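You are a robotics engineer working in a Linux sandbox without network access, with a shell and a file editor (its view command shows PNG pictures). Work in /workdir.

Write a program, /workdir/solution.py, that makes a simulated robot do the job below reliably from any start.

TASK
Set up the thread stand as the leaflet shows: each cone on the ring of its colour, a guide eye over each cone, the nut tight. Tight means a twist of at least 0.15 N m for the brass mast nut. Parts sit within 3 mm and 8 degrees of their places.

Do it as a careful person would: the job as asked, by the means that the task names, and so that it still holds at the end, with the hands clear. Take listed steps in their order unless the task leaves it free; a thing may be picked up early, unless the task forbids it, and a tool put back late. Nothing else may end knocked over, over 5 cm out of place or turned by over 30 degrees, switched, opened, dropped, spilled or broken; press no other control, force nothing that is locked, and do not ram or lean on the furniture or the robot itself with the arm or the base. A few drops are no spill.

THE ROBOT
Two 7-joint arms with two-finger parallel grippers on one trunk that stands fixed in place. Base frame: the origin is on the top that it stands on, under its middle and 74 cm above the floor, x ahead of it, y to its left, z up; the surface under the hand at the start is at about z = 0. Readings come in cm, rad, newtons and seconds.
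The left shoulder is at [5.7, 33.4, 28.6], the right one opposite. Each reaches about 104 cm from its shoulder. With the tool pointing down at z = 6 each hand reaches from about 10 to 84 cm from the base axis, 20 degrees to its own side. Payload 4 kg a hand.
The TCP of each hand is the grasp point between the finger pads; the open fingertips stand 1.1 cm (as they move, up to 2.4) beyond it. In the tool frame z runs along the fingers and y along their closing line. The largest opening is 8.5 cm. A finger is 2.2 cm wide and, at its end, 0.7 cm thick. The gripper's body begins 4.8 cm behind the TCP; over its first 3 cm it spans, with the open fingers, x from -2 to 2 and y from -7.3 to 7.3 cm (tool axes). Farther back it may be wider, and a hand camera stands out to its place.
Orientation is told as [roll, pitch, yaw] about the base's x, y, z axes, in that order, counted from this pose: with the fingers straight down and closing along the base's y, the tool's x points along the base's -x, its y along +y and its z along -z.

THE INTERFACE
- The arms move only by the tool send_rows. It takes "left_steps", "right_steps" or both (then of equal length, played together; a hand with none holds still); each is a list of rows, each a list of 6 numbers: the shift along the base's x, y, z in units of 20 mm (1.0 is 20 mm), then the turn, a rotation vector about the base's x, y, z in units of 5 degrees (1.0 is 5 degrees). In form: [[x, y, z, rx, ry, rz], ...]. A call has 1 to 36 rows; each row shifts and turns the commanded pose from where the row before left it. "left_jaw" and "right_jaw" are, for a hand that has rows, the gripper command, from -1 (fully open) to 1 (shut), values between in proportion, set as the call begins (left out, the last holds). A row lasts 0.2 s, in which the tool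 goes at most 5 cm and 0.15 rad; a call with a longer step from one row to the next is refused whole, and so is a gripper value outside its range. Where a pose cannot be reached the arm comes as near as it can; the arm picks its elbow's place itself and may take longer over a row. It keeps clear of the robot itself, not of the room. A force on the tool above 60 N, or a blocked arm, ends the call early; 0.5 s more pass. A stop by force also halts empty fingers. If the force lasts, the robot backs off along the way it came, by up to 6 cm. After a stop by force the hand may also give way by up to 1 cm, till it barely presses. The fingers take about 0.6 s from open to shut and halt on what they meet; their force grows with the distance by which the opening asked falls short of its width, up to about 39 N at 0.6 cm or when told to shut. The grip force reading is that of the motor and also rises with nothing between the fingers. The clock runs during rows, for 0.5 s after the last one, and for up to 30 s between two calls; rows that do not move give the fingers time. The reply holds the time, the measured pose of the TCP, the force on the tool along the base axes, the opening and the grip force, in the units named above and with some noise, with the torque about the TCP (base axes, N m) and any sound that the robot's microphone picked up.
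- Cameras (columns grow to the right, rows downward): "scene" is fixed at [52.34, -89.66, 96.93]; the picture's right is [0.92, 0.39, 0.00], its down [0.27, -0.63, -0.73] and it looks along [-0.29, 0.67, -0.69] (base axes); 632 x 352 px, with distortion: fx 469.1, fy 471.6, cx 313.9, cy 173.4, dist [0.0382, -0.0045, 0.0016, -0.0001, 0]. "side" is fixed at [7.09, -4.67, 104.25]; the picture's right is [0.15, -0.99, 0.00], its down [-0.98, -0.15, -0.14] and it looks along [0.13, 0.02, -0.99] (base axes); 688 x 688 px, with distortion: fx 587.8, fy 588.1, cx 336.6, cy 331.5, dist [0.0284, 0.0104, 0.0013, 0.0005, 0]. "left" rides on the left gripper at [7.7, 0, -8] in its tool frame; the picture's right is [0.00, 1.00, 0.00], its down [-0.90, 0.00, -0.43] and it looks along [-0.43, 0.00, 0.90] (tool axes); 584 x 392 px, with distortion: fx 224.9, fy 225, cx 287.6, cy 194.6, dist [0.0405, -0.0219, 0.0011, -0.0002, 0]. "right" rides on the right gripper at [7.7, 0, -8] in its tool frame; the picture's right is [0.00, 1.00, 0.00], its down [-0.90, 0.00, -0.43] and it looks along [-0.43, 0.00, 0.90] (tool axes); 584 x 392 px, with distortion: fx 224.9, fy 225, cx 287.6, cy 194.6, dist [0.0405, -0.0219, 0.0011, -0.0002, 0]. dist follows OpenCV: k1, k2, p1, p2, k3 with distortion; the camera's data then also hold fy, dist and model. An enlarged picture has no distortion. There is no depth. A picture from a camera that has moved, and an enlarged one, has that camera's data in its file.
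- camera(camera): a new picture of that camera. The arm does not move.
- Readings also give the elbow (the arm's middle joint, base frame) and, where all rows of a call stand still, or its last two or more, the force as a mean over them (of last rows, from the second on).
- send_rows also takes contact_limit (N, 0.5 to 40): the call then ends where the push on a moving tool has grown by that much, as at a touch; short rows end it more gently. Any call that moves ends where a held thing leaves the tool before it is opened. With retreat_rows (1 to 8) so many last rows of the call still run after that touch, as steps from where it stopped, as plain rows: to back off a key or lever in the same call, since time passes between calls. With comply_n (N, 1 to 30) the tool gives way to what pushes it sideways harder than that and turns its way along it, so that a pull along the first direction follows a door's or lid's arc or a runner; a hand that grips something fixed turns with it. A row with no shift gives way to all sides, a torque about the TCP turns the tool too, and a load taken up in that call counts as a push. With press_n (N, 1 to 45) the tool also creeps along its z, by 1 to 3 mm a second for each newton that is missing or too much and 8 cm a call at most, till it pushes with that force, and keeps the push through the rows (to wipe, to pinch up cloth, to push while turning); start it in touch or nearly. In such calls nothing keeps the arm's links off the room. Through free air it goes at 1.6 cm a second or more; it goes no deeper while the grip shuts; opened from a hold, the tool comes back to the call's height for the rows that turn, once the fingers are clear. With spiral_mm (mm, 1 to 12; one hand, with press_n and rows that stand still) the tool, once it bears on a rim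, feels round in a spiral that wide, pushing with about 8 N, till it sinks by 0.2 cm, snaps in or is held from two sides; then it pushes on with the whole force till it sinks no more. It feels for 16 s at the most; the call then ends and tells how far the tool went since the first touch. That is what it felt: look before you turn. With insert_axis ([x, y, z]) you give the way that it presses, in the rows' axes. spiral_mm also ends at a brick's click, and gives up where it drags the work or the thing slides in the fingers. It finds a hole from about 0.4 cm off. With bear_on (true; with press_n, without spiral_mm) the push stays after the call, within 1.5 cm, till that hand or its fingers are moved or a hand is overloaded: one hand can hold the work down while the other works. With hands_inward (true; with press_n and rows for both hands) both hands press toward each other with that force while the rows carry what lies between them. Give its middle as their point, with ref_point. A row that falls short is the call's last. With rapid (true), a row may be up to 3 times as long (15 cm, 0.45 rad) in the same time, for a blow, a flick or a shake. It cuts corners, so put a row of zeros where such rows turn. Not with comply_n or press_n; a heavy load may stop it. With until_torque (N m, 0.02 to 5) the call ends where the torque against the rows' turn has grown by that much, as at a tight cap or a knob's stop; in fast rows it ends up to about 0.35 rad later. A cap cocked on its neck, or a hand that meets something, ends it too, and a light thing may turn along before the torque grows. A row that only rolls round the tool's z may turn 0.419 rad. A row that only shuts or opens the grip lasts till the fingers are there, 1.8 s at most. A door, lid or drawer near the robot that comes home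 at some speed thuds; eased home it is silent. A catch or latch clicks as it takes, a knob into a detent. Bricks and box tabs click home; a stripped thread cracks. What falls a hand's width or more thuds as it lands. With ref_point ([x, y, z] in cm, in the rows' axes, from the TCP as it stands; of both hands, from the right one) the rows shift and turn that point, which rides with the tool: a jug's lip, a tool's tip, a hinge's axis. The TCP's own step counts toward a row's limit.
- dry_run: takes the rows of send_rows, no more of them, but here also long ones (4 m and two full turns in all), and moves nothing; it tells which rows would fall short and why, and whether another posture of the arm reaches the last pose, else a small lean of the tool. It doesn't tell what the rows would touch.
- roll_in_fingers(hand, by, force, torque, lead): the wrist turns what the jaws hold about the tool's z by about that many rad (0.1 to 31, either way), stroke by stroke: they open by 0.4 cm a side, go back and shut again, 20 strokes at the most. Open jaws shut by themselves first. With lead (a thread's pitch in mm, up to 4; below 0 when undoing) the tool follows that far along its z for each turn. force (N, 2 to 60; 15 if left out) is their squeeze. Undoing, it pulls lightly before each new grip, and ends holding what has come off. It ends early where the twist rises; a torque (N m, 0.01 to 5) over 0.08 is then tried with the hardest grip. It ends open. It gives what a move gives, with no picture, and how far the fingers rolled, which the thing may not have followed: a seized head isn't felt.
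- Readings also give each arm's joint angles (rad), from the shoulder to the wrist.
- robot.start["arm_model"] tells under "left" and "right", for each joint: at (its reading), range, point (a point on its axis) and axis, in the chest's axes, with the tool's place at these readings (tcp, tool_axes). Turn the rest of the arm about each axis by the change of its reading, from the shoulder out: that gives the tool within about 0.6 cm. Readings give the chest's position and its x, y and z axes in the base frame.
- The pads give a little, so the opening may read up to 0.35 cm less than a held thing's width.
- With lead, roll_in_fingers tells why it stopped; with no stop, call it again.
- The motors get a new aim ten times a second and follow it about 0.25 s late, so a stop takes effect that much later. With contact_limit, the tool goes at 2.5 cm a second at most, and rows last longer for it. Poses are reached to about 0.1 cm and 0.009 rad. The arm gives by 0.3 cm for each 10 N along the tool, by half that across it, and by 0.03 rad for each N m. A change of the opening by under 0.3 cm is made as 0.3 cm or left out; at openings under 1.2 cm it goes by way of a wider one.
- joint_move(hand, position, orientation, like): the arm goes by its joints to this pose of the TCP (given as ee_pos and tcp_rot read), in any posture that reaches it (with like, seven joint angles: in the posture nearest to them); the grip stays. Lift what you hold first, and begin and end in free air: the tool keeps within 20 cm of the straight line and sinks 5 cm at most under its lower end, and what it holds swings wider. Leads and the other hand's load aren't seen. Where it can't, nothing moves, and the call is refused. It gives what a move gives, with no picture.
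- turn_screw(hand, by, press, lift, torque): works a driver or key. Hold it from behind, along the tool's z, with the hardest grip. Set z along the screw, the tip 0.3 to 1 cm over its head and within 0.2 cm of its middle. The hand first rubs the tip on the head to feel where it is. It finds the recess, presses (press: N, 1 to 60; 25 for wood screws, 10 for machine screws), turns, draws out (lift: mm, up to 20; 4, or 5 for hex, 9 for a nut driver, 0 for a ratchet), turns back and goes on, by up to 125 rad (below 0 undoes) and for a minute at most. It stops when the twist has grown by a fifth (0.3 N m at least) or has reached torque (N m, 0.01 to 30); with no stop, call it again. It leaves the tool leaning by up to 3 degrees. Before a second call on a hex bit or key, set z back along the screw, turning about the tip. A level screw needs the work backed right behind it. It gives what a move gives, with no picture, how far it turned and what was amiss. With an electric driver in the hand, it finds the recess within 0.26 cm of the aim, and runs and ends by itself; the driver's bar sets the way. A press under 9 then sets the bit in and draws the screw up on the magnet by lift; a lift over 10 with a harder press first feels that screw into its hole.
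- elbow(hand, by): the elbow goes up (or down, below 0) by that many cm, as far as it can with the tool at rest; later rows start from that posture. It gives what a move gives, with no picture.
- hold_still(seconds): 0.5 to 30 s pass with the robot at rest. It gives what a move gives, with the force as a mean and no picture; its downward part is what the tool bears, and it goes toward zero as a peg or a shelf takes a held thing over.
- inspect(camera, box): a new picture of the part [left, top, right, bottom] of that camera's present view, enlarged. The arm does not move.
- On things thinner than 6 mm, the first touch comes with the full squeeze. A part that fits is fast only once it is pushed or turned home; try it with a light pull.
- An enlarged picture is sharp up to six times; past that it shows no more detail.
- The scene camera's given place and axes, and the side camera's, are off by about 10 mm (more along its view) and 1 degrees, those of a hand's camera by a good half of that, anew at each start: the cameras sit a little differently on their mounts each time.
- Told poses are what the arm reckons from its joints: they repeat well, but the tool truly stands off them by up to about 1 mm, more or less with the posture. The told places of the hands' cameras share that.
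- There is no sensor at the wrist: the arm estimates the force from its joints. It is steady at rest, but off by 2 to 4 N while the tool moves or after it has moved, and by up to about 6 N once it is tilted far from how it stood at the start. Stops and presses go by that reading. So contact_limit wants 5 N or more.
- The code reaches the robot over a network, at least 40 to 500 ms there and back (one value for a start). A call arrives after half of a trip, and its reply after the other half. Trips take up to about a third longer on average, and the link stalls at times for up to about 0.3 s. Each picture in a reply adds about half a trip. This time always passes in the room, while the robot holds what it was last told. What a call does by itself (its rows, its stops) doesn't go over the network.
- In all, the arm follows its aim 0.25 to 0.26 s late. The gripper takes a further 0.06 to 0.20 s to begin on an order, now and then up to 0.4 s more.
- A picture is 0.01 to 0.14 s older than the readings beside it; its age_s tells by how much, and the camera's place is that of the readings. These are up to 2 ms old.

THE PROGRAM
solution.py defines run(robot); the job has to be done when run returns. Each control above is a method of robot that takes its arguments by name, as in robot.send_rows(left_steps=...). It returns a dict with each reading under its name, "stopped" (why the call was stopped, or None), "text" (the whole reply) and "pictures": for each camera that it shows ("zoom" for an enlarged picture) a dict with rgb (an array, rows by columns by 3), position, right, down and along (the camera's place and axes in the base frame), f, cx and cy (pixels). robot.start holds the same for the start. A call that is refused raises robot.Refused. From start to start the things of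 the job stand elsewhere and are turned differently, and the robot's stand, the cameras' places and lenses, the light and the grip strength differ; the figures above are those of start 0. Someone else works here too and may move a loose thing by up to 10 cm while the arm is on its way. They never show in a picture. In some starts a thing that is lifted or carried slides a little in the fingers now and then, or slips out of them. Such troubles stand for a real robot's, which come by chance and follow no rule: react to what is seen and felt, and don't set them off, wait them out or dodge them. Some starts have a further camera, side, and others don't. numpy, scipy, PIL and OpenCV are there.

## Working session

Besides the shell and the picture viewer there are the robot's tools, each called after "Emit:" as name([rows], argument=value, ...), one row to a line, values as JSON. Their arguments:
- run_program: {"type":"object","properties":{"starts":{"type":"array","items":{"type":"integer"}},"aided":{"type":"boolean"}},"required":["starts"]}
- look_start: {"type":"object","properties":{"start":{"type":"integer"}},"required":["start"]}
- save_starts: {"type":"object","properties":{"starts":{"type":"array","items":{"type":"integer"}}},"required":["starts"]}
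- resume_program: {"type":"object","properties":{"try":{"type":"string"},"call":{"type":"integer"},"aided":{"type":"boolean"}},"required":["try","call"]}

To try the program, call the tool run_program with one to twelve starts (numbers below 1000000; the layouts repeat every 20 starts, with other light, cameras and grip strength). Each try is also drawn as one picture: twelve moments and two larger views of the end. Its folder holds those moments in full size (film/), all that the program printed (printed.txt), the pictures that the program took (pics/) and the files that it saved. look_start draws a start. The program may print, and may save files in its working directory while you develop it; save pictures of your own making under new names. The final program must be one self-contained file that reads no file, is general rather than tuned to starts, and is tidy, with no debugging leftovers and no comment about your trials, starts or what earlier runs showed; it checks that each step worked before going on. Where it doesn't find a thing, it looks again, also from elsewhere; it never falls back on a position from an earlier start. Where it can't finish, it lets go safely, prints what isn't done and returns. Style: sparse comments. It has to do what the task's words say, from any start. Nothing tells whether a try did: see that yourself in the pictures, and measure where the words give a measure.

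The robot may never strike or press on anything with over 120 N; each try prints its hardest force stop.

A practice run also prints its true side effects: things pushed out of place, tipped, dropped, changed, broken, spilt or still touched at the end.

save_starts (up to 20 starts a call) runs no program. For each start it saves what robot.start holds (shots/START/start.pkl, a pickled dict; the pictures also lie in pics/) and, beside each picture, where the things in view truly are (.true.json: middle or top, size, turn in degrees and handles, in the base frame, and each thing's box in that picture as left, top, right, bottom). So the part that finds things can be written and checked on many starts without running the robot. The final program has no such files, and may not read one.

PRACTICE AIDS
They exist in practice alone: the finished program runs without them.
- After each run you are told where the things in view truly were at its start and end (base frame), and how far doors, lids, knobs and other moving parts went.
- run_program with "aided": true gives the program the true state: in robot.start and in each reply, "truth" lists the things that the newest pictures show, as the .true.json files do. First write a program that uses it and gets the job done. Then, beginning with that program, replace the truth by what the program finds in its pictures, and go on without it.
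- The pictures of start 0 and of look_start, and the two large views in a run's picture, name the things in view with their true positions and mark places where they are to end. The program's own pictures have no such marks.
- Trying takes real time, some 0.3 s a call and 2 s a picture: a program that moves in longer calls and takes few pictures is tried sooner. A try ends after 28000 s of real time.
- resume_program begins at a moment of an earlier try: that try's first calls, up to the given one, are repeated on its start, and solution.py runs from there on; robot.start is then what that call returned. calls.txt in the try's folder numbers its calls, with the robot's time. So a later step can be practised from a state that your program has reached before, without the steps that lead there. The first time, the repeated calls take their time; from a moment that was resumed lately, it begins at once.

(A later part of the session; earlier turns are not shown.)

```bash
cd /workdir; cat dev/src/i_job.py; cat dev/src/y_dbg.py
```

```text
# The job

ATTEMPTS = 8
NUT_TORQUE, NUT_LEAD = 0.22, 1.0
NUT_START = 2.3


@dataclass(eq=False)
class Step:
    """A part, the kind of thing that takes it, its seat in that thing's frame, and how far it slides on."""
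    kind: str
    host: str
    seat: np.ndarray
    entry: float
    colour: str = ""
    part: Thing = None

    def __str__(self):
        return f"{self.colour} {self.kind}".strip()


class Job(Handler):
    def __init__(self, robot):
        super().__init__(robot)
        self.steps = [Step("washer", "base", pin + DISC_TOP * UP, 4.0) for pin in PINS]
        self.steps += [Step("holder", "base", pin + 2.2 * UP, 3.2) for pin in PINS]
        self.steps += [Step("cone", "base", pin + 2.2 * UP, 3.4) for pin in PINS]
        self.steps += [Step("mast", "base", SOCKET_FLOOR * UP, SOCKET_TOP - SOCKET_FLOOR),
                       Step("guide", "mast", MAST_SHOULDER * UP, MAST_LENGTH - MAST_SHOULDER),
                       Step("nut", "guide", NUT_START * UP, MAST_LENGTH - MAST_SHOULDER - NUT_START)]
        self.tight = self.square = False

    def fitted(self, kind):
        return self.base if kind == "base" else next(step.part for step in self.steps if step.kind == kind)

    def loose(self, kind, colour=""):
        return [thing for thing in self.all_of(kind) if thing not in self.riders and colour in ("", thing.colour)]

    def missing(self):
        wanted = [(step.kind, step.colour) for step in self.steps if not step.part]
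        short = {kind for kind, colour in wanted if len(self.loose(kind, colour)) < wanted.count((kind, colour))}
        return sorted("block" if kind == "mast" else kind for kind in short)

    def undone(self):
        return ([f"fitting the {step}" for step in self.steps if not step.part] + ["tightening the nut"] * (not self.tight)
                + ["setting the guide's eyes over the cones"] * (not self.square))

    def scan_for_missing(self, arm):
        """Scan from where the arm is; tells whether all parts are known now."""
        self.scan(arm, sorted({*self.missing(), "cone"}))
        if not self.all_of("mast"):
            self.things += [Thing("mast", block.place + MAST_FOOT_IN_BLOCK * UP) for block in self.all_of("block")[:1]]
        return not self.missing()

    def search(self):
        return any(self.scan_for_missing(arm) for arm in self.lookouts(self.base.place))

    def first_glance(self):
        bases = [base for picture in self.rig.robot.start["pictures"].values() for base in find_bases(View(picture))]
        if bases:
            best = max(bases, key=lambda base: base.score)
            self.move_base(best.place, best.yaw)
            self.base_in_doubt = False
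        self.find_leaflets(self.base.place)

    def get_ready(self):
        if self.base_in_doubt:
            self.find_base()
        arm = min(self.arms, key=lambda arm: apart(arm.shoulder, self.base.place))
        self.use(arm)
        view = arm.look_at(circle(self.base.place, DISC_RADIUS), 1.0)
        colours = [ring_colour(view, self.base.place + self.base.axes @ pin + DISC_TOP * UP) for pin in PINS]
        dbg("rings", colours)
        if sorted(colours) != sorted(RING_COLOURS):
            self.base_in_doubt = True
            raise Trouble("the rings' colours could not be told")
        for step, colour in zip((step for step in self.steps if step.kind == "cone"), colours):
            step.colour = colour
        self.search()
        self.find_leaflets(self.base.place)
        return True

    def take_stock(self, step):
        """Find again what has been moved or lost."""
        if self.base_in_doubt:
            self.find_base()
        while self.last_seen:
            arm = self.look_round(self.last_seen.pop())
            if arm:
                self.scan_for_missing(arm)
        if not self.loose(step.kind, step.colour):
            self.search()
        if not self.loose(step.kind, step.colour):
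            raise Trouble(f"no {step} was found")
        if step.kind == "mast":
            mast = self.loose("mast")[0]
            arms = sorted(self.arms, key=lambda arm: apart(arm.shoulder, mast.place) + 15 * (arm in self.resting))
            if not any(self.use(arm) or self.look_down_on(arm, mast) and self.measure(arm, mast, 1.2) for arm in arms):
                self.lose(mast)

    def sight_seat(self, arm, step):
        """The seat as the camera of the carrying hand sees it."""
        host = self.fitted(step.host)
        frame = self.fit(arm, host, 0.5, 0.2 * (step.host == "base")) or self.fit(arm, host, 2.5, 0.2)
        if not frame:
            return None
        self.move_base(self.base.place + frame.place - host.place, frame.yaw if host is self.base else self.base.yaw)
        host.yaw = frame.yaw
        return Thing(step.kind, frame.points(step.seat[None])[0], frame.yaw, step.colour)

    def insert(self, arm, step):
        """Put the held part on its seat, over which it hangs; gives the seat."""
        if step.host != "base":
            self.look_down_on(arm, self.fitted("mast"), load_balls(step.kind, 4), arm.pose[3:4], arm.pose[4])
        seat = self.sight_seat(arm, step)
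        if not seat:
            self.base_in_doubt = True
            raise Trouble(f"the {step.host} is not where it was")
        self.confirm_hold(arm)
        pose = self.pose_for(arm, seat)
        arm.slide(np.r_[pose[:2], arm.pose[2], pose[3:]])
        for attempt in range(3):
            if not arm.slide(raised(pose, step.entry + 1.0), **({} if attempt else {"contact_limit": TOUCH})):
                self.check_hold(arm)
                raise Trouble(f"the {step} met something on its way")
            if step.host == "base":
                seat = self.sight_seat(arm, step) or seat
            self.confirm_hold(arm)
            pose = self.pose_for(arm, seat)
            arm.slide(raised(pose, step.entry + 0.4), 0.3)
            arm.slide(raised(pose, -0.3), 0.25, contact_limit=TOUCH)
            self.check_hold(arm)
            if attempt and self.held.place[2] > seat.place[2] + 0.25:
                arm.feel_down(3, 8)
                self.check_hold(arm)
            dbg("  inserted: short %.2f" % (self.held.place[2] - seat.place[2]), "F", arm.read("contact_force"))
            if self.held.place[2] < seat.place[2] + 0.25:
                return seat
            PEEK(self, arm, "stuck")
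            arm.shift_to(pose[2] + step.entry + 1.0, 0.5)
        raise Trouble(f"the {step} does not go on")

    def is_seated(self, arm, thing):
        for turn in (None, 0.0, 1.5, -1.5):
            if turn is None or self.look_down_on(arm, thing, yaws=arm.pose[3] + turn + np.array([0, 0.5, -0.5])):
                frame = self.fit(arm, thing, 0.5, 0.3)
                if frame and np.abs(frame.place - thing.place).max() < 0.3:
                    return True
        return False

    def fit_part(self, step):
        STATE(self, step)
        self.take_stock(step)
        host, leans = self.fitted(step.host), LEANS if step.host == "base" else LEANS[:1]
        seat = Thing(step.kind, host.place + host.axes @ step.seat, host.yaw, step.colour)
        options = [(thing, self.transfers(thing, seat, leans)) for thing in self.loose(step.kind, step.colour)]
        thing, ways = min(options, key=lambda option: option[1][0][0] if option[1] else np.inf)
        if not ways or ways[0][0] > 12:
            relays = self.relays(thing, seat, leans)
            if relays and (not ways or relays[0][0] < ways[0][0]):
                self.put_aside(self.pick(thing, relays[0][1]), [spot for _, _, spot in relays])
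                return False
        arm = self.pick(thing, ways)
        if not self.carry(arm, seat):
            raise Trouble(f"the {arm.name} arm does not get the {step} to its seat")
        seat = self.insert(arm, step)
        thing.place, thing.yaw = seat.place, seat.yaw
        if step.kind == "nut":
            self.held = None
            self.screw_down(arm)
        else:
            self.let_go(arm)
            if not self.is_seated(arm, thing):
                self.lose(thing, "does not sit in its place")
        step.part = thing
        self.riders.append(thing)
        return True

    def reach_for(self, arm, thing):
        """Bring the open fingers round a part on top of the mast; gives the hand's pose there."""
        costs = self.stance_costs(arm, thing, 0, [self.fitted(kind) for kind in ("mast", "guide", "nut")])
        costs += np.abs(wrap(thing.yaw + YAWS - arm.pose[3]))
        _, _, yaw = self.hover_over(thing, [(0, arm, 0, thing.yaw + YAWS[k]) for k in best_apart(costs, 3)])
        grip = grip_poses(thing.kind, thing.place, [yaw], 0)[0]
        if not arm.slide(grip, contact_limit=TOUCH):
            raise Trouble(f"the hand met something on its way to the {thing.kind}")
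        return grip

    def screw_down(self, arm):
        """Run the nut down until it takes the torque, and go up; the fingers are round it."""
        STATE(self, "screw down")
        for _ in range(5):
            reply = self.rig.call("roll_in_fingers", hand=arm.name, by=31, force=20, torque=NUT_TORQUE, lead=NUT_LEAD)
            dbg("  roll", arm.place, arm.read("tcp_rot"), reply["text"][reply["text"].find("fingers rolled"):].replace("\n", "; "))
            arm.resync()
            PEEK(self, arm, "rolled")
            self.tight = "torque asked" in (reply["stopped"] or "")
            if self.tight:
                break
        self.back_out()

    def confirm_nut(self, step):
        """The nut has to have taken the torque and to sit on the guide; else it is turned on, or fitted anew."""
        STATE(self, "confirm nut")
        if not step.part:
            self.fit_part(step)
            return False
        arm, nut = self.arm, step.part
        nut.place = self.fitted("guide").place + KINDS["guide"].height * UP
        self.tight = self.tight and self.is_seated(arm, nut)
        if self.tight:
            return True
        nut.place = nut.place + 0.35 * UP
        frame = self.look_down_on(arm, nut) and self.fit(arm, nut, 0.6, 0.4)
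        if not frame:
            step.part = None
            self.riders.remove(nut)
            self.lose(nut, "is not on the mast")
        nut.place = frame.place
        self.reach_for(arm, nut)
        self.screw_down(arm)
        return False

    def square_up(self):
        """Tightening turns mast and guide to the end of their play: turn them back by the guide's hub."""
        STATE(self, "square up")
        arm, guide = self.arm, self.fitted("guide")
        if not (self.look_down_on(arm, guide) and self.measure(arm, guide, 0.6)):
            raise Trouble("the guide was not seen on the mast")
        error = wrap(guide.yaw - self.base.yaw, THIRD)
        dbg("  guide is off by %.1f deg" % np.degrees(error))
        self.square = abs(error) < np.radians(2.2)
        if not self.square:
            grip = self.reach_for(arm, guide)
            arm.set_jaws(KINDS["guide"].width - 0.3)
            arm.follow(grip - np.linspace(0, 0.85 * error, 5)[1:, None] * np.eye(5)[3])
            arm.set_jaws(KINDS["guide"].width + SPARE_OPENING)
            self.back_out()
        return self.square

    def recover(self):
        """Get the hand up and empty."""
        if self.arm:
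            self.back_out()
        if self.held:
            self.put_aside(self.arm, self.free_spots(self.held))

    def keep_at(self, action, *arguments):
        """Repeat an action until it tells that it is done."""
        for _ in range(ATTEMPTS):
            try:
                self.recover()
                if action(*arguments):
                    return
            except Trouble as trouble:
                dbg("TROUBLE", trouble)
                print(f"Trying again: {trouble}.")
        raise Trouble("too many attempts failed")

    def clear_hands(self):
        for arm in self.arms:
            self.rest(arm)
        return True


def run(robot):
    job = Job(SPY(robot))
    try:
        RESTORE(job) or job.first_glance()
        RESTORED() or job.keep_at(job.get_ready)
        for step in job.steps:
            if not step.part:
                job.keep_at(job.fit_part, step)
        job.keep_at(job.confirm_nut, job.steps[-1])
        job.keep_at(job.square_up)
    except Trouble as trouble:
        print(f"Giving up: {trouble}.")
    try:
        job.keep_at(job.clear_hands)
    except Trouble:
        print("The hands could not be got clear.")
    print("Not done: " + ", ".join(job.undone()) + "." if job.undone() else "The thread stand is set up.")
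    dbg("END", job.undone(), job.rig.readings["t"], FINAL(job))




import pickle, time, builtins, traceback
_LOG = open("dbg.txt", "w")
_ST = dict(truth=[], n=0, calls=0, t0=time.time())
def dbg(*a):
    builtins.print(*[np.array2string(np.asarray(x, float), precision=2, suppress_small=True, separator=",", max_line_width=999).replace(" ", "") if isinstance(x, np.ndarray) else x for x in a], file=_LOG, flush=True)
KEEP = False
def FEAT(*a): pass
def DRY(arm, reply):
    if "fall short" in reply["text"]: dbg("    dry", arm.name, reply["text"][reply["text"].find("("):][:120])
def SPY(robot):
    class Rec:
        Refused = robot.Refused; start = robot.start
        def __getattr__(s, k):
            def f(**kw):
                _ST["calls"] += 1
                r = getattr(robot, k)(**kw)
                if r.get("truth") and r.get("pictures"): _ST["truth"] = r["truth"]; _watch(r)
                _ST["last"] = r
                return r
            return f
    _ST["truth"] = _ST["first"] = robot.start.get("truth") or []
    _ST["known"] = [(t["name"], t["centre"]) for t in _ST["first"]]
    return Rec()
def _watch(r):
    for t in r["truth"]:
        c = np.array(t["centre"])
        if any(t["name"].endswith(v) for v in _NAMES.values()) and not any(n == t["name"] and np.linalg.norm(c - p) < 0.5 for n, p in _ST["known"]):
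            if c[2] - t["size"][2] / 2 < 1.0 or t["tilt"] > 8: dbg("TRUTH new place", t["name"], c, "tilt", t["tilt"], "yaw", t["yaw"], "c%d" % _ST["calls"])
            _ST["known"].append((t["name"], c))
def FINAL(job): return ""
_NAMES = {'washer': 'felt washer', 'holder': 'cone holder', 'cone': 'thread cone', 'guide': 'thread guide', 'nut': 'brass mast nut', 'block': 'mast block', 'base': 'stand base', 'mast': 'stand mast'}
def TRUE(thing, frame):
    tag = "#%d c%d" % (_ST["n"], _ST["calls"])
    ts = [t for t in _ST["truth"] if t["name"].endswith(_NAMES[thing.kind])]
    if not ts: return tag
    mid = frame.points(np.array([[0, 0, {"base": 2.7}.get(thing.kind, KINDS[thing.kind].height / 2)]]))[0]
    t = min(ts, key=lambda t: np.linalg.norm(mid - t["centre"]))
    return tag + " true-err " + str(np.round(mid - t["centre"], 2).tolist()) + (" %.1f" % np.degrees(wrap(frame.yaw - np.radians(t["yaw"] + 90), KINDS[thing.kind].period)) if KINDS[thing.kind].period else "")
def TRUE_LEAFLET(l):
    ts = [t for t in _ST["first"] + _ST["truth"] if t["name"] == "leaflet"]
    if not ts: return ""
    t = min(ts, key=lambda t: apart(t["centre"], l)); yaw = np.radians(t["yaw"] + 90); c = np.array(t["centre"]) - 9.65 * heading(yaw)
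    return "true-err " + str(np.round(np.array(l) - [c[0], c[1], yaw], 2).tolist())
def SHOW(views, visible, fitted, edges):
    _ST["n"] += 1
    pickle.dump(dict(views=[dict({k: x for k, x in vars(v).items() if k != "rgb"}, png=cv2.imencode(".png", v.rgb.round().astype(np.uint8))[1]) for v in views], place=fitted.place, axes=fitted.axes, rows=visible, match=fitted.match), open("fit%03d.pkl" % _ST["n"], "wb")) if KEEP else None
    for i, (v, rows, (pts, px, n)) in enumerate(zip(views, visible, edges)):
        im = v.rgb.clip(0, 255).astype(np.uint8).copy()
        for u in v.project(fitted.points(rows[:, :3])): cv2.circle(im, tuple(np.round(u * 16).astype(int)), 18, (0, 120, 255), -1, cv2.LINE_AA, 4)
        uv = v.project(fitted.points(pts))
        for u, r in zip(uv, ((uv - px) * n).sum(1)): cv2.circle(im, tuple(np.round(u * 16).astype(int)), 20, (0, 255, 0) if abs(r) < 1.2 else (255, 0, 0), -1, cv2.LINE_AA, 4)
        cv2.imwrite("fit%03d%s.jpg" % (_ST["n"], "ab"[i]), im[:, :, ::-1])
def PEEK(job, arm, tag):
    _ST["n"] += 1
    v = arm.look_at(arm.place + 2 * arm.axes[:, 2], 5)
    cv2.imwrite("fit%03da.jpg" % _ST["n"], v.rgb.clip(0, 255).astype(np.uint8)[:, :, ::-1])
    dbg("  peek", tag, "#%d c%d" % (_ST["n"], _ST["calls"]), [(t["name"][-6:], t["centre"], t["yaw"]) for t in _ST["truth"] if apart(t["centre"], arm.place) < 3])
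def DROP(job, arm, thing):
    dbg("DROP", thing.kind, arm.place, _ST["last"]["text"][-300:])
    for k in range(2):
        _ST["n"] += 1
        v = arm.picture() if k == 0 else View(job.rig.call("camera", camera="scene")["pictures"]["scene"])
        cv2.imwrite("fit%03da.jpg" % _ST["n"], v.rgb.clip(0, 255).astype(np.uint8)[:, :, ::-1]); dbg("  picture #%d" % _ST["n"])

_SAVED = None
def _plain(t): return None if t is None else dict(vars(t))
def STATE(job, step):
    dbg("STEP", str(step), job.rig.readings["t"], "c%d" % _ST["calls"], "real %.0f" % (time.time() - _ST["t0"]))
    idx = lambda t: job.things.index(t) if t in job.things else None
    pickle.dump(dict(things=[_plain(t) for t in job.things], base=idx(job.base), parts=[(idx(s.part), s.colour) for s in job.steps], leaflets=job.leaflets, extra={k: getattr(job, k) for k in ("way_out", "vacated", "last_seen", "tight", "base_in_doubt")}, arm=job.arm.name, calls=_ST["calls"],
                     arms=[(a.mount, a.calibrated, a.aim, a.aim_axes, a in job.resting, {k: v for k, v in a.lens.items() if k != "rgb"}) for a in job.arms]), open("state%d.pkl" % _ST["calls"], "wb"))
def RESTORED(): return bool(_SAVED)
def RESTORE(job):
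    if not _SAVED: return False
    import base64
    d = pickle.loads(base64.b64decode(_SAVED))
    job.things = [Thing(**t) for t in d["things"]]; job.base = job.things[d["base"]]; job.leaflets = d["leaflets"]; _ST["calls"] = d["calls"]
    for s, (i, c) in zip(job.steps, d["parts"]): s.part, s.colour = None if i is None else job.things[i], c
    for a, (m, c, aim, ax, r, lens) in zip(job.arms, d["arms"]):
        a.mount, a.calibrated, a.aim, a.aim_axes, a.lens = m, c, aim, ax, dict(lens, rgb=np.zeros((392, 584, 3)))
        if r: job.resting.add(a)
        if a.name == d["arm"]: job.arm = a
    vars(job).update(d["extra"]); job.riders = [s.part for s in job.steps if s.part]
    return True
```

```bash
cd /workdir; cat dev/src/e_room.py dev/src/f_arm.py
```

```text
# Clearances

ROBOT_POSTS = [(0, 0, 5.6, 0, 7), (3, 0, 3.8, 7, 17), (-2, 0, 4.2, 7, 17), (-7, 0, 4.5, 7, 17), (0, 0, 2.6, 0, 120),
               (6, 33, 5.0, 0, 20), (6, 33, 7.0, 21, 35), (6, -33, 5.0, 0, 20), (6, -33, 7.0, 21, 35)]


def hand_balls(opening):
    """Balls (x, y, z, radius) in the tool frame that fill the hand and wrist."""
    half, tip = opening / 2, finger_reach(opening)
    balls = [(0, 0, -7, 2.2), (0, 0, -11.5, 4.2), (0, 0, -16, 4.2), (0, 0, -21, 4.5), (0, 0, -26, 4.8),
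             (0, 0, -31, 6), (5.5, 0, -15, 2.4)]
    for side in (-1, 1):
        balls += [(0, 2.5 * side, -7, 2.2), (-4.2, side, -9.6, 1.6), (-4.2, side, -11, 1.6),
                  (6.8, 1.1 * side, -9.8, 1.9), (9.0, 1.1 * side, -8.8, 1.9), (5.5, 2.8 * side, -15, 2.4),
                  (0, (half + 0.75) * side, tip - 3.1, 1.2)]
        for x in (-1, 1):
            balls += [(0.75 * x, (half + 0.35) * side, tip - 0.35, 0.38), (0.4 * x, (half + 0.7) * side, tip - 1.6, 0.8),
                      (0.6 * x, (half + 1.85) * side, tip - 5.1, 1.3), (0.7 * x, 5.3 * side, -7, 1.5)]
    return np.array(balls)


@dataclass
class Obstacles:
    """Upright posts (x, y, radius, foot, top), balls (x, y, z, radius) and leaflets (x, y, yaw) backed by a wall."""
    posts: list
    balls: list
    leaflets: list

    def wall_gap(self, points):
        gaps = [LEAFLET_DEPTH - (points - [x, y, 0]) @ heading(yaw) for x, y, yaw in self.leaflets[:1]]
        return gaps[0] if gaps else np.full(points.shape[:-1], 99.0)

    def gap(self, points):
        x, y, z = np.moveaxis(points, -1, 0)
        gap = self.wall_gap(points) - 1.5
        for px, py, radius, foot, top in self.posts:
            out, over = np.hypot(x - px, y - py) - radius, np.maximum(z - top, foot - z if foot else -99)
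            gap = np.minimum(gap, np.where((out > 0) & (over > 0), np.hypot(out, over), np.maximum(out, over)))
        for ball in self.balls:
            gap = np.minimum(gap, np.linalg.norm(points - ball[:3], axis=-1) - ball[3])
        for px, py, yaw in self.leaflets:
            offset = points - [px, py, 0]
            depth, across = offset @ heading(yaw), np.abs(offset @ heading(yaw + np.pi / 2))
            face = (z * LEAFLET_RUN - depth * LEAFLET_HEIGHT) / np.hypot(LEAFLET_RUN, LEAFLET_HEIGHT)
            gap = np.minimum(gap, np.maximum.reduce([face, across - LEAFLET_WIDTH / 2, z - LEAFLET_HEIGHT]) - 1.0)
        return gap

    def clearance(self, poses, opening, load=()):
        """For each pose, the least gap of the hand and its load (balls about the TCP, upright) to anything."""
        poses, balls = np.atleast_2d(poses), hand_balls(opening)
        points = poses[:, None, :3] + np.einsum("nij,kj->nki", tool_axes(poses), balls[:, :3])
        gaps = self.gap(points) - balls[:, 3]
        bulky = balls[:, 3] > 1.4
        gaps[:, bulky] = np.minimum(gaps[:, bulky], points[:, bulky, 2] - balls[bulky, 3])
        if len(load):
            load = np.array(load)
            gaps = np.hstack([gaps, self.gap(poses[:, None, :3] + load[:, :3]) - load[:, 3]])
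        return gaps.min(1)


# Motion

WRIST_BACK = 31.0
WRIST_SPAN = (25.0, 71.5)
TWIST_RANGE = np.radians([8, 318])


class Rig:
    """The robot with its newest readings."""

    def __init__(self, robot):
        self.robot = robot
        self.readings = robot.start

    def call(self, control, **arguments):
        try:
            reply = getattr(self.robot, control)(**arguments)
        except self.robot.Refused as refusal:
            raise Trouble(f"{control} was refused: {refusal}") from refusal
        if "left_ee_pos" in reply:
            self.readings = reply
        return reply


class Arm:
    def __init__(self, rig, name):
        self.rig, self.name, self.side = rig, name, HANDS[name]
        start = rig.robot.start
        self.shoulder = np.add(start["chest position"], start["arm_model"][name]["point"][1])
        self.lens = start["pictures"][name]
        self.mount = np.zeros(6)
        self.calibrated = self.emptied = False
        self.aim, self.aim_axes = self.place, self.axes

    def read(self, what):
        return np.array(self.rig.readings[f"{self.name}_{what}"], float)

    @property
    def place(self):
        return self.read("ee_pos")

    @property
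    def axes(self):
        return Rotation.from_euler("xyz", self.read("tcp_rot")).as_matrix() @ FINGERS_DOWN

    @property
    def opening(self):
        return float(self.read("opening"))

    @property
    def pose(self):
        """The commanded pose."""
        yaw = np.arctan2(-self.aim_axes[0, 1], self.aim_axes[1, 1])
        lean = np.arctan2(-self.aim_axes[:, 2] @ heading(yaw), -self.aim_axes[2, 2])
        return np.r_[self.aim, yaw, lean]

    def balls(self):
        """Balls that fill the arm as it stands."""
        elbow, wrist = self.read("elbow"), self.place - WRIST_BACK * self.axes[:, 2]
        links = np.vstack([np.linspace(self.shoulder, elbow, 6)[1:], np.linspace(elbow, wrist, 5)[1:]])
        hand = np.linspace(wrist, self.place - 6 * self.axes[:, 2], 4)
        return [np.r_[point, 7.0] for point in links] + [np.r_[point, 10.0] for point in hand]

    @property
    def elbow_sag(self):
        """How far the elbow is below the highest place that it could have."""
        elbow, axis = self.read("elbow") - self.shoulder, self.place - WRIST_BACK * self.axes[:, 2] - self.shoulder
        axis /= np.linalg.norm(axis)
        out = elbow - (elbow @ axis) * axis
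        return float(np.linalg.norm(out) * np.hypot(*axis[:2]) - out[2])

    def to_polar(self, poses):
        """(radius, bearing, z, twist, lean) about the shoulder; the last joint bounds the twist."""
        poses = np.asarray(poses, float)
        dx, dy = poses[..., 0] - self.shoulder[0], poses[..., 1] - self.shoulder[1]
        bearing = np.arctan2(dy, dx)
        twist = (self.side * (poses[..., 3] - bearing) + 0.3) % (2 * np.pi) - 0.3
        return np.stack([np.hypot(dx, dy), bearing, poses[..., 2], twist, poses[..., 4]], -1)

    def from_polar(self, polar):
        radius, bearing, z, twist, lean = np.moveaxis(np.asarray(polar, float), -1, 0)
        return np.stack([self.shoulder[0] + radius * np.cos(bearing), self.shoulder[1] + radius * np.sin(bearing),
                         z, bearing + self.side * twist, lean], -1)

    def reach_margin(self, poses):
        poses = np.atleast_2d(poses)
        span = np.linalg.norm(poses[:, :3] - WRIST_BACK * tool_axes(poses)[:, :, 2] - self.shoulder, axis=1)
        return np.minimum(span - WRIST_SPAN[0], WRIST_SPAN[1] - span)

    def can_take(self, poses):
        twist = self.to_polar(np.atleast_2d(poses))[:, 3]
        return (self.reach_margin(poses) > 0) & (twist >= TWIST_RANGE[0]) & (twist <= TWIST_RANGE[1])

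    def trace(self, corners):
        """Poses a row apart along a line through polar corners."""
        poses = []
        for start, end in zip(corners, corners[1:]):
            fine = self.from_polar(np.linspace(start, end, 9))
            shift = np.linalg.norm(np.diff(fine[:, :3], axis=0), axis=1).max() * 8
            turn = np.hypot(*(fine[-1, 3:] - fine[0, 3:]))
            if shift > 0.02 or turn > 0.002:
                poses.append(self.from_polar(np.linspace(start, end, int(max(shift / 3.5, turn / 0.135)) + 2)[1:]))
        return np.vstack(poses) if poses else self.from_polar(corners[-1:])

    def routes(self, goal, obstacles, opening, load, floor):
        """Ways to the goal that rise, swing round the shoulder and come down: clear and short ones first."""
        start, end = self.to_polar(self.pose), self.to_polar(goal)
        expected = np.pi - 0.3 - self.read("joint angles")[6]
        start[3] = expected + wrap(start[3] - expected)
        wanted = min(3.0, *(obstacles.clearance([self.pose, goal], opening, load) - 0.2))
        ranked = []
        for rise, radius, timing, slope in product((0, 4, 9, 16, 24), (None, 30, 24, 19, 38), (0.5, 0, 1), (0, 1)):
            if slope and abs(start[2] - end[2]) < 5:
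                continue
            first, last = start.copy(), end.copy()
            first[2], last[2] = np.maximum([start[2], end[2]] if slope else [max(start[2], end[2])] * 2, floor) + rise
            out, back = first.copy(), last.copy()
            if radius:
                out[0] = back[0] = radius
            if timing == 0.5:
                middle = [out, back]
            else:
                turned = (out if timing == 0 else back).copy()
                turned[3:] = (back if timing == 0 else out)[3:]
                middle = [out, turned, back]
            path = self.trace([start, first, *middle, last, end])
            gap = obstacles.clearance(path, opening, load).min()
            short = min(self.reach_margin(path).min() - min(0, *self.reach_margin([self.pose, goal])), 0)
            cost = len(path) + 60 * max(wanted - gap, 0) - 40 * short + 10 * slope
            if gap > min(wanted, 0.3):
                ranked.append((cost, len(ranked), path))
                if len(ranked) == 1 and cost == len(path):
                    yield ranked.pop()[2]
        yield from (path for _, _, path in sorted(ranked)[:5])

    def rows(self, poses, start=None):
        places = np.vstack([self.aim if start is None else start[:3], np.asarray(poses)[:, :3]])
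        axes = [self.aim_axes if start is None else tool_axes(start), *tool_axes(poses)]
        turns = np.degrees([turn_between(a, b) for a, b in zip(axes, axes[1:])])
        return np.hstack([np.diff(places, axis=0) / 2, turns / 5]).tolist()

    def falls_short(self, poses):
        picks = np.unique(np.linspace(0, len(poses) - 1, 36).round().astype(int))
        reply = self.rig.call("dry_run", **{f"{self.name}_steps": self.rows(poses[picks])})
        DRY(self, reply)
        return "fall short" in reply["text"]

    def follow(self, poses, opening=None, **options):
        """Send the hand through the poses; False if it was stopped or fell short."""
        poses = np.atleast_2d(poses)
        if opening is not None:
            options[f"{self.name}_jaw"] = float(np.clip(1 - opening / 4.25, -1, 1))
        for first in range(0, len(poses), 36):
            leg, origin = poses[first:first + 36], self.aim
            reply = self.rig.call("send_rows", **{f"{self.name}_steps": self.rows(leg)}, **options)
            self.aim, self.aim_axes = leg[-1, :3].copy(), tool_axes(leg[-1])
            miss, twist = self.place - self.aim, turn_between(self.aim_axes, self.axes)
            dbg("    move", self.name, leg[-1], "miss", miss, twist * 1000, "F", self.read("contact_force"), "sag %.0f" % self.elbow_sag, "o", self.opening, (reply["stopped"] or "")[:200], reply.get("sound", ""))
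            self.emptied |= "left the tool" in (reply["stopped"] or "")
            if reply["stopped"] or np.linalg.norm(miss) > 0.6 or np.linalg.norm(twist) > 0.04:
                self.resync(origin if "contact_limit" in options else None)
                return False
            self.aim = self.aim + 0.2 * miss
            self.aim_axes = turn_matrix(0.2 * twist) @ self.aim_axes
        return True

    def resync(self, origin=None):
        """After a stop the commanded pose is where the tool got to, on the line from `origin` if it kept to one."""
        place = self.place
        if origin is not None and np.linalg.norm(self.aim - origin) > 0.01:
            along = (self.aim - origin) / np.linalg.norm(self.aim - origin)
            on_line = origin + along * ((place - origin) @ along)
            if np.linalg.norm(on_line - place) < 0.3 and np.linalg.norm(turn_between(self.aim_axes, self.axes)) < 0.02:
                self.aim = on_line
                return
        self.aim, self.aim_axes = place, self.axes

    def line(self, goal, step=2.5):
        start = self.pose
        change = np.array(goal, float) - start
        change[3] = wrap(change[3])
        count = int(max(np.linalg.norm(change[:3]) / step, np.hypot(*change[3:]) / 0.12)) + 1
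        return start + np.linspace(0, 1, count + 1)[1:, None] * change

    def slide(self, goal, step=2.5, **options):
        return self.follow(self.line(goal, step), **options)

    def shift_to(self, z, step=2.5, **options):
        goal = self.pose
        goal[2] = z
        return self.slide(goal, step, **options)

    def set_jaws(self, opening):
        self.emptied = False
        self.follow([self.pose] * (3 + int(abs(opening - self.opening) / 2.5)), opening)

    def feel_down(self, width, force):
        """Feel for a hole in a spiral `width` mm wide, and push into it."""
        reply = self.rig.call("send_rows", **{f"{self.name}_steps": [[0] * 6] * 3}, press_n=force, spiral_mm=width,
                              insert_axis=[0, 0, -1])
        dbg("    spiral", reply["text"][-300:])
        self.resync()

    def travel(self, goal, obstacles, load=(), floor=0.0, then=None, opening=None):
        """Go to the goal by a clear route from which the poses `then` are in reach as well."""
        if self.elbow_sag > 8:
            self.rig.call("elbow", hand=self.name, by=self.elbow_sag)
            dbg("    ELBOW raised, sag now %.1f" % self.elbow_sag, self.place - self.aim)
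            self.resync()
        width = max(self.opening, opening or 0)
        refused = 0
        for path in self.routes(np.asarray(goal, float), obstacles, width, load, floor):
            if not self.falls_short(path if then is None else np.vstack([path, then])):
                return self.follow(path, opening)
            refused += 1
            if refused == 3:
                break
        return False

    def camera_pose(self, camera, yaw, lean=0.0):
        """The pose that puts the hand's camera at a point."""
        pose = np.array([0, 0, 0, yaw, lean], float)
        pose[:3] = camera - tool_axes(pose) @ HAND_CAMERA
        return pose

    def picture(self, box=None):
        if box is None:
            return View(self.rig.call("camera", camera=self.name)["pictures"][self.name], self.mount)
        return View(self.rig.call("inspect", camera=self.name, box=[int(v) for v in box])["pictures"]["zoom"], self.mount)

    def look_at(self, points, margin):
        """An enlarged picture of the points with `margin` cm around them."""
        told = np.column_stack([[0, 1, 0], [-0.9026, 0, -0.4305], [-0.4305, 0, 0.9026]])
        right, down, along = (self.axes @ told).T
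        view = View(dict(self.lens, position=self.place + self.axes @ HAND_CAMERA, right=right, down=down, along=along),
                    self.mount)
        points = np.atleast_2d(points)
        pixels, pad = view.project(points), margin * view.pixels_per_cm(points.mean(0))
        low, high = pixels.min(0) - pad, pixels.max(0) + pad
        half = view.size / 2 * np.clip(((high - low) / view.size).max(), 1 / 6, 1)
        middle = np.clip((low + high) / 2, half, view.size - half)
        return self.picture([*np.ceil(middle - half), *np.floor(middle + half)])
```

```bash
cd /workdir; cat dev/src/b_view.py dev/src/d_find.py dev/src/d_fit.py
```

```text
# Pictures


class View:
    """A picture and its camera; `mount` corrects the told place and axes in the camera's own frame."""

    def __init__(self, picture, mount=None):
        self.rgb = cv2.GaussianBlur(np.asarray(picture["rgb"], np.float32), (0, 0), 0.7)
        self.size = np.array(self.rgb.shape[1::-1])
        self.focal = np.array([picture["f"], picture.get("fy", picture["f"])])
        self.middle = np.array([picture["cx"], picture["cy"]])
        self.lens = np.array(picture.get("dist", np.zeros(5)), float)
        self.told_place = np.array(picture["position"], float)
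        axes = np.column_stack([picture["right"], picture["down"], picture["along"]])
        self.told_axes = Rotation.from_matrix(axes).as_matrix()
        self.remount(np.zeros(6) if mount is None else mount)

    def remount(self, mount):
        self.place = self.told_place + self.told_axes @ mount[:3]
        self.axes = self.told_axes @ turn_matrix(mount[3:])
        return self

    def project(self, points):
        local = (np.asarray(points, float) - self.place) @ self.axes
        flat = local[..., :2] / np.maximum(local[..., 2:], 1e-3)
        if self.lens.any():
            k1, k2, p1, p2 = self.lens[:4]
            a, b = flat[..., 0], flat[..., 1]
            r2 = np.minimum(a * a + b * b, 3.0)
            gain = 1 + k1 * r2 + k2 * r2 * r2
            flat = np.stack([a * gain + 2 * p1 * a * b + p2 * (r2 + 2 * a * a),
                             b * gain + p1 * (r2 + 2 * b * b) + 2 * p2 * a * b], -1)
        return flat * self.focal + self.middle

    def on_level(self, pixels, z):
        flat = (np.asarray(pixels, float) - self.middle) / self.focal
        rays = np.concatenate([flat, np.ones(flat.shape[:-1] + (1,))], -1) @ self.axes.T
        return self.place + rays * (self.place[2] - z) / np.maximum(-rays[..., 2:], 0.05)

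    def inside(self, pixels, border=1):
        return ((pixels >= border) & (pixels <= self.size - 1 - border)).all(-1)

    def sample(self, pixels, image=None):
        """Image values at the pixels; NaN outside the picture."""
        image = self.rgb if image is None else image
        flat = np.clip(pixels, -9, 9999).astype(np.float32).reshape(-1, 2)
        padded = np.resize(flat, (len(flat) // 512 + 1, 512, 2))
        values = cv2.remap(image, padded, None, cv2.INTER_LINEAR, borderValue=(np.nan,) * 4)
        return values.reshape((-1,) + image.shape[2:])[:len(flat)].reshape(pixels.shape[:-1] + image.shape[2:])

    def pixels_per_cm(self, point):
        return self.focal[0] / max((point - self.place) @ self.axes[:, 2], 1.0)


# Finding things from afar


def log_colours(view, points):
    return np.log(view.sample(view.project(points)) + 6)


def typical(values):
    values = values.reshape(-1, values.shape[-1])
    values = values[~np.isnan(values).any(1)]
    return np.median(values, 0) if len(values) else np.full(values.shape[1], np.nan)


def colour_name(tint):
    """The name of a log colour taken relative to a grey."""
    red, green, blue = tint
    if red - green > 0.6 and red - blue > 0.5:
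        return "red"
    if min(red, green) - blue > 0.4:
        return "yellow"
    if blue - red > 0.25 and blue - green > 0.2:
        return "blue"
    if green - red > 0.2 and green - blue > 0.15:
        return "green"
    return ""


class Level:
    """A view redrawn from above on the level plane at height z, in log colours."""

    def __init__(self, view, z, cell=0.125):
        corners = view.on_level(np.array([[0, 0], [1, 0], [0, 1], [1, 1]]) * view.size, z)[:, :2]
        span = 1.7 * (view.place[2] - z)
        self.low = np.maximum(corners.min(0), view.place[:2] - span)
        high = np.maximum(np.minimum(corners.max(0), view.place[:2] + span), self.low + 1)
        self.z, self.cell = z, cell
        x, y = (np.arange(a, b, cell) for a, b in zip(self.low, high))
        self.colours = log_colours(view, np.stack(np.broadcast_arrays(x[:, None], y[None, :], z), -1))
        self.light = self.colours.mean(2)

    def around(self, image, radius, count):
        pad = int(radius / self.cell) + 2
        wide = np.pad(image, pad, constant_values=np.nan)
        rows, columns = image.shape
        steps = np.round(circle([0, 0, 0], radius / self.cell, count)[:, :2]).astype(int) + pad
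        return np.stack([wide[i:i + rows, j:j + columns] for i, j in steps])

    def peaks(self, contrasts, spare, least, most=12):
        """Places where all but `spare` of the contrasts exceed `least`, with their scores."""
        contrasts = np.sort(np.nan_to_num(contrasts, nan=-0.1), axis=0)
        score = cv2.GaussianBlur(contrasts[spare:spare + 3].mean(0), (0, 0), 1.0)
        width = int(2.0 / self.cell) | 1
        tops = np.argwhere((score == cv2.dilate(score, np.ones((width, width)))) & (contrasts[spare] > least))
        tops = sorted(tops, key=lambda top: -score[tuple(top)])[:most]
        return [(np.r_[self.low + top * self.cell, self.z], float(score[tuple(top)])) for top in tops]


def ground_colour(view, place, radius):
    return typical(log_colours(view, circle([place[0], place[1], 0], radius, 24)))


def on_foot(top, kind):
    return top - KINDS[kind].height * UP


def find_washers(view):
    level = Level(view, 0.5, 0.2)
    contrasts = level.around(level.light, 3.3, 16) - level.around(level.light, 2.1, 16)
    for place, score in level.peaks(contrasts, 3, 0.12):
        face = log_colours(view, np.vstack([circle(place, radius) for radius in (1.1, 1.6, 2.1)]))
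        tint = typical(face) - ground_colour(view, place, 3.6)
        uneven = np.nanmedian(np.abs(face - typical(face)))
        FEAT("washer", place, score, tint.mean(), np.ptp(tint), tint[0] - tint[2], uneven)
        if -1.3 < tint.mean() < -0.25 and np.ptp(tint) < 0.3 and uneven < 0.12:
            yield Thing("washer", place * [1, 1, 0], score=score)


def find_bored(view, kind, face_radius):
    """Places where a plain top face surrounds a dark bore, with the face's colour relative to the table."""
    level = Level(view, KINDS[kind].height)
    bore = cv2.GaussianBlur(level.light, (0, 0), 1.0)
    for place, score in level.peaks(level.around(level.light, face_radius, 12) - bore, 0, 0.2):
        face = log_colours(view, np.vstack([circle(place, face_radius * share) for share in (0.85, 1.15)]))
        if np.isnan(face).any():
            continue
        rim = log_colours(view, circle(place, 2.2 * face_radius + 0.3)).mean(1)
        drop = np.nanquantile(typical(face).mean() - np.r_[rim, typical(face).mean()], 0.75)
        yield place, score, typical(face) - ground_colour(view, place, 4.5), float(face.std(0).max()), drop


def find_holders(view):
    for place, score, tint, uneven, drop in find_bored(view, "holder", 0.9):
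        FEAT("holder", place, score, tint.mean(), tint[0] - tint[2], tint[1] - tint[2], uneven, drop)
        if score > 0.7 and tint.mean() > 0.15 and 0 < tint[0] - tint[2] < 0.65 and uneven < 0.14 and drop > 0.2:
            yield Thing("holder", on_foot(place, "holder"), score=score)


def find_nuts(view):
    for place, score, tint, uneven, drop in find_bored(view, "nut", 0.75):
        outside = typical(log_colours(view, circle(place, 2.3))) - ground_colour(view, place, 4.5)
        FEAT("nut", place, score, tint.mean(), tint[0] - tint[2], tint[1] - tint[2], uneven, outside[0] - outside[2])
        if tint[0] - tint[2] > 0.7 and tint[1] - tint[2] > 0.5 and uneven < 0.25 and outside[0] - outside[2] < 0.3:
            yield Thing("nut", on_foot(place, "nut"), score=score)


def cone_colour(view, top):
    """The commonest colour of the thread under a cone's white tube, and its share."""
    white = typical(log_colours(view, circle(top, 1.14)))
    names = [colour_name(tint) for tint in log_colours(view, circle(top - UP, 1.8, 24)) - white]
    colour = max(("green", *RING_COLOURS), key=names.count)
    return colour, names.count(colour) / len(names)


def find_cones(view):
    level = Level(view, KINDS["cone"].height, 0.08)
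    pale = level.colours.min(2)
    contrasts = level.around(pale, 1.14, 16) - np.maximum(level.around(pale, 0.75, 16), level.around(pale, 0.3, 16))
    for place, score in level.peaks(contrasts, 2, 0.2):
        colour, share = cone_colour(view, place)
        FEAT("cone", place, score, share)
        if score > 0.35 and share > 0.35:
            yield Thing("cone", on_foot(place, "cone"), colour=colour, score=score)


def find_guides(view):
    level = Level(view, 1.1)
    contrasts = level.around(level.light, 2.0, 16) - level.around(level.light, 0.7, 16)
    yaws = np.radians(np.arange(0, 120, 2.0))
    along = heading(yaws[:, None, None] + THIRD * np.arange(3)[:, None])
    across = np.cross(UP, along)
    for place, _ in level.peaks(contrasts, 7, 0.2):
        best = (0, None, None)
        for dx, dy in product(np.arange(-0.4, 0.5, 0.2), repeat=2):
            hub = np.array([place[0] + dx, place[1] + dy, 0.45])
            arms = hub + along * np.array([2.6, 3.4, 4.2])[:, None]
            light = [log_colours(view, points).mean(-1) for points in
                     (arms, arms + 0.8 * across, arms - 0.8 * across, hub + PIN_CIRCLE * along + 0.33 * across,
                      hub + PIN_CIRCLE * along - 0.33 * across)]
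            dark = np.nan_to_num(np.minimum(light[1], light[2]) - light[0]).mean(2)
            eyes = np.nan_to_num(np.minimum(light[3], light[4]) - light[0][..., 2:])[..., 0]
            scores = np.sort(np.minimum(dark, 0.6) + np.minimum(eyes, 1.5) / 2, axis=1) @ [0.2, 0.6, 0.2]
            scores = np.where(np.median(dark, axis=1) > 0.15, scores, 0)
            best = max(best, (scores.max(), hub, yaws[scores.argmax()]), key=lambda entry: entry[0])
        FEAT("guide", place, best[0])
        if best[0] > 0.55:
            yield Thing("guide", best[1] * [1, 1, 0], best[2], score=best[0])


def find_blocks(view):
    level = Level(view, 0.8, 0.25)
    warm = level.colours[..., 0] - level.colours[..., 2]
    contrasts = level.around(warm, 2.7, 16) - level.around(warm, 5.2, 16)
    sides = heading(np.radians(np.arange(0, 90, 3.0))[:, None, None] + np.arange(4)[:, None] * np.pi / 2)
    rim = np.array([-2.75, -1.4, 0, 1.4, 2.75])[:, None] * np.cross(UP, sides)
    for place, _ in level.peaks(contrasts, 5, 0.35):
        best = (0, None)
        for dx, dy in product(np.arange(-0.9, 1.0, 0.3), repeat=2):
            middle = place + [dx, dy, 0]
            inner, outer = (log_colours(view, middle + rim + sides * reach) @ [1, 0, -1] for reach in (2.8, 3.8))
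            score = np.sort(np.nan_to_num(inner - outer).reshape(len(sides), -1), axis=1)[:, 4:9].mean(1).max()
            best = max(best, (score, middle), key=lambda entry: entry[0])
        if best[1] is None:
            continue
        tint = typical(log_colours(view, circle(best[1], 2.6))) - ground_colour(view, best[1], 5.5)
        FEAT("block", place, best[0], tint[0] - tint[2], tint[0] - tint[1])
        if best[0] > 0.55 and 0.1 < tint[0] - tint[1] < 0.7:
            yield Thing("block", best[1] * [1, 1, 0], score=best[0])


def ring_colour(view, centre):
    white = typical(log_colours(view, circle(centre, 3.8)))
    return colour_name(typical(log_colours(view, circle(centre, 3.1))) - white)


def find_bases(view):
    """A pale disc with three rings; its yaw points to one of the pins."""
    level = Level(view, DISC_TOP, 0.25)
    pale = level.colours.min(2)
    yaws = np.radians(np.arange(0, 120, 3.0))
    pins = PIN_CIRCLE * heading(yaws[:, None, None] + THIRD * np.arange(3)[:, None])
    for place, _ in level.peaks(level.around(pale, 9.0, 24) - level.around(pale, 10.2, 24), 10, 0.15, 4):
        outside, inside = (log_colours(view, pins + circle(place, radius)).min(-1) for radius in (3.85, 3.0))
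        scores = np.clip(np.nan_to_num(outside - inside), -0.4, 0.4).mean((1, 2))
        FEAT("base", place, scores.max())
        if scores.max() > 0.07:
            yield Thing("base", place * [1, 1, 0], yaws[scores.argmax()], score=scores.max())


FINDERS = {"washer": find_washers, "holder": find_holders, "cone": find_cones, "guide": find_guides,
           "nut": find_nuts, "block": find_blocks}


def leaflet_scores(views, guesses):
    """How well a pale board stands out along its outline, for each guess (x, y, yaw) of its lower edge."""
    half, shares = LEAFLET_WIDTH / 2, np.linspace(0.08, 0.92, 6)
    length = np.hypot(LEAFLET_RUN, LEAFLET_HEIGHT)
    slope = np.array([LEAFLET_RUN, 0, LEAFLET_HEIGHT]) / length
    sideways = np.array([0, 1.0, 0])
    edges = [(slope * height + sideways * half * (2 * share - 1), slope * way)
             for height, way in ((0, -1), (length, 1)) for share in shares]
    edges += [(slope * length * share + sideways * half * way, sideways * way) for way in (-1, 1) for share in shares]
    spots, outward = np.array(edges).transpose(1, 0, 2)
    local = np.stack([spots - 1.2 * outward, spots + 1.6 * outward])
    local[..., 2] = np.maximum(local[..., 2], 0)
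    along = heading(guesses[:, 2])[:, None, None]
    points = (np.c_[guesses[:, :2], np.zeros(len(guesses))][:, None, None] + local[..., :1] * along
              + local[..., 1:2] * np.cross(UP, along) + local[..., 2:] * UP)
    total = np.zeros(len(guesses))
    for view in views:
        pale = view.sample(view.project(points), np.log(view.rgb.min(2) + 6))
        contrast = np.clip(np.nan_to_num(pale[:, 0] - pale[:, 1]), -0.4, 0.4)
        facing = np.einsum("nj,nj->n", view.place - points[:, 0, 0], slope[0] * UP - slope[2] * along[:, 0, 0]) > 3
        total += contrast.mean(1) * facing
    return total / 0.4


def find_leaflet(views, near):
    """The middle of the lower edge and the yaw of the leaflet that faces a point."""
    yaws, depths, offsets = np.meshgrid(np.radians(np.arange(-100, 101, 4)), np.arange(12, 46, 1.5), np.arange(-30, 31, 2))
    yaws, depths, offsets = yaws.ravel(), depths.ravel()[:, None], offsets.ravel()[:, None]
    guesses = np.c_[(near + depths * heading(yaws) + offsets * heading(yaws + np.pi / 2))[:, :2], yaws]
    for shrink in (1, 0.5, 0.25):
        scores = leaflet_scores(views, guesses)
        nudges = np.array(list(product((-1, 0, 1), repeat=3))) * [1, 1, 0.04] * shrink
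        guesses = (guesses[np.argsort(-scores)[:30], None] + nudges).reshape(-1, 3)
    scores = leaflet_scores(views, guesses)
    return tuple(guesses[scores.argmax()]), scores.max()


# Fitting outlines

FINEST_STEP = 0.1


@dataclass
class Frame:
    """Where an outline lies; `match` is the share of its visible edge points that the pictures bear out."""
    place: np.ndarray
    axes: np.ndarray
    match: float = 0.0

    @property
    def yaw(self):
        return float(np.arctan2(self.axes[1, 0], self.axes[0, 0]))

    def moved(self, twists, pivot=0.0):
        """Shifted, turned about the point at height `pivot`, and stretched along y, all in its own axes."""
        axes = self.axes @ turn_matrix(twists[..., 3:6]) * (1 + twists[..., None, 6:] * [0, 1, 0])
        return Frame(self.place + (twists[..., :3] + pivot * UP) @ self.axes.T - pivot * axes[..., 2], axes)

    def points(self, local):
        return self.place[..., None, :] + local @ np.swapaxes(self.axes, -1, -2)


def visible_rows(view, outline, frame, cover):
    points, normals = frame.points(outline[:, :3]), outline[:, 6:9] @ frame.axes.T
    rays = view.place - points
    lengths = np.linalg.norm(rays, axis=1, keepdims=True)
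    level = rays - np.outer(rays @ frame.axes[:, 2], frame.axes[:, 2])
    facing = np.sum(normals * level, 1) / np.maximum(np.linalg.norm(level, axis=1), 1e-6)
    shows = ((outline[:, 9] == 0) | (outline[:, 9] * facing > 0.05)) & view.inside(view.project(points), 4)
    steps = np.linspace(0, 1, 48)[:, None, None] ** 1.5 * (lengths - 4.3) + 0.3
    return outline[shows & (cover.gap(points + steps * rays / lengths).min(0) > 0)]


def outline_contrast(view, rows, frames, width):
    inside, outside = (log_colours(view, frames.points(rows[:, :3] + way * width * rows[:, 6:9])) for way in (-1, 1))
    change = np.nan_to_num(inside - outside)
    contrast = np.where(rows[:, 10] == 0, np.abs(change).max(-1), (change * rows[:, 10:11]).max(-1))
    return np.minimum(contrast, 0.5).mean(1)


def search_outline(views, visible, frame, span, pivot):
    """The frame within `span` (three shifts, three turns, a stretch) at which the outline has the most contrast."""
    offsets = np.vstack(visible)[:, :3] - pivot * UP
    levers = np.r_[1, 1, 1, [np.linalg.norm(np.cross(axis, offsets), axis=1).max() for axis in np.eye(3)], np.abs(offsets[:, 1]).max()]
    step = FINEST_STEP
    while np.prod(2 * np.ceil(span * levers / step) + 1) > 4000:
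        step *= 1.25
    counts = np.ceil(span * levers / step)
    guesses = np.array(list(product(*(np.arange(-count, count + 1) for count in counts)))) * step / levers
    nudges = np.array(list(product(*((-1, 0, 1) if count else (0,) for count in counts)))) / levers
    while True:
        frames = frame.moved(guesses, pivot)
        scores = sum(outline_contrast(view, rows[::len(rows) // 120 + 1], frames, 0.8 * step)
                     for view, rows in zip(views, visible) if len(rows))
        if step < 0.7 * FINEST_STEP:
            return frame.moved(guesses[scores.argmax()], pivot)
        step /= 2
        guesses = (guesses[np.argsort(-scores)[:8], None] + nudges * step).reshape(-1, 7)


def find_edges(view, rows, frame, window):
    """For each row the strongest edge within `window` pixels: of the clear ones the points, pixels and normals."""
    pixels, ahead, outward = (view.project(frame.points(rows[:, :3] + 0.01 * way)) for way in (0, rows[:, 3:6], rows[:, 6:9]))
    normals = (ahead - pixels)[:, ::-1] * [1, -1]
    normals *= (np.sign(np.sum(normals * (outward - pixels), 1)) / np.linalg.norm(normals, axis=1))[:, None]
    along = normals[:, ::-1] * [1, -1]
    offsets = np.arange(-window - 1.5, window + 1.6, 0.5)
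    line = pixels[:, None] + offsets[:, None] * normals[:, None]
    colours = np.mean([view.sample(line + shift * along[:, None]) for shift in (-1.5, 0, 1.5)], axis=0)
    change = np.nan_to_num(colours[:, :-4] - colours[:, 4:])
    strength = np.linalg.norm(change, axis=2) * ((change.max(2) + change.min(2)) * rows[:, 10:11] >= 0)
    peak = (strength[:, 1:-1] >= strength[:, :-2]) & (strength[:, 1:-1] > strength[:, 2:])
    best = (peak * strength[:, 1:-1] / (1 + (offsets[3:-3] / window) ** 2)).argmax(1)
    every = np.arange(len(rows))
    before, top, after = (strength[every, best + k] for k in range(3))
    found = offsets[best + 3] + 0.25 * np.clip((before - after) / np.minimum(before - 2 * top + after, -1e-6), -1, 1)
    clear = peak[every, best] & (top > 2.5 + 0.04 * np.nan_to_num(colours[every, best + 3]).mean(1))
    return rows[clear, :3], (pixels + found[:, None] * normals)[clear], normals[clear]


def edge_misses(views, edges, frame):
    return np.concatenate([np.sum((view.project(frame.points(points)) - pixels) * normals, 1)
                           for view, (points, pixels, normals) in zip(views, edges)])


def soften(misses, softness):
    """Residuals in which stray edges count little, and many edge points as a few dozen."""
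    return np.sign(misses) * np.sqrt(np.log1p((misses / softness) ** 2) * 40 / max(len(misses), 40))


def refine_outline(views, visible, frame, freedom, pivot):
    basis = np.diag(freedom)[freedom > 0]
    sharpness = np.mean([view.pixels_per_cm(frame.place + pivot * UP) for view in views])
    shares = np.zeros(len(basis))
    for reach in (0.1, 0.05, 0.025, 0):
        window = np.ceil(max(reach * sharpness, 3))
        edges = [find_edges(view, rows, frame.moved(shares @ basis, pivot), window) for view, rows in zip(views, visible)]
        shares = least_squares(lambda trial: np.r_[soften(edge_misses(views, edges, frame.moved(trial @ basis, pivot)), window / 4), trial],
                               shares, max_nfev=15).x
    fitted = frame.moved(shares @ basis, pivot)
    close = np.abs(edge_misses(views, edges, fitted)) < 0.8 + 0.012 * sharpness
    fitted.match = close.sum() / sum(len(rows) for rows in visible)
    SHOW(views, visible, fitted, edges)
    return fitted


def fit_mount(views, edges, frame):
    """The base's frame and the camera's mount that agree best with edges found in several views, and the miss in pixels."""
    def misses(values):
        return edge_misses([view.remount(values[3:]) for view in views], edges, frame.moved(values[:3] @ np.eye(7)[[0, 1, 5]]))

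    values = least_squares(lambda trial: np.r_[misses(trial), trial[3:] / ([1.0] * 3 + [0.015] * 3)], np.zeros(9), loss="soft_l1").x
    return frame.moved(values[:3] @ np.eye(7)[[0, 1, 5]]), values[3:], float(np.median(np.abs(misses(values))))


def fit_outline(views, outline, frame, span, freedom, cover, pivot=0.0):
    """Search within `span`, then fit to the edges; `freedom` tells how far each shift and turn is likely to go."""
    for stage, limits in ((search_outline, span), (refine_outline, freedom)):
        visible = [visible_rows(view, outline, frame, cover) for view in views]
        if len(visible[0]) < 16:
            return Frame(frame.place, frame.axes)
        frame = stage(views, visible, frame, np.r_[limits, 0.0][:7], pivot)
    return frame
```

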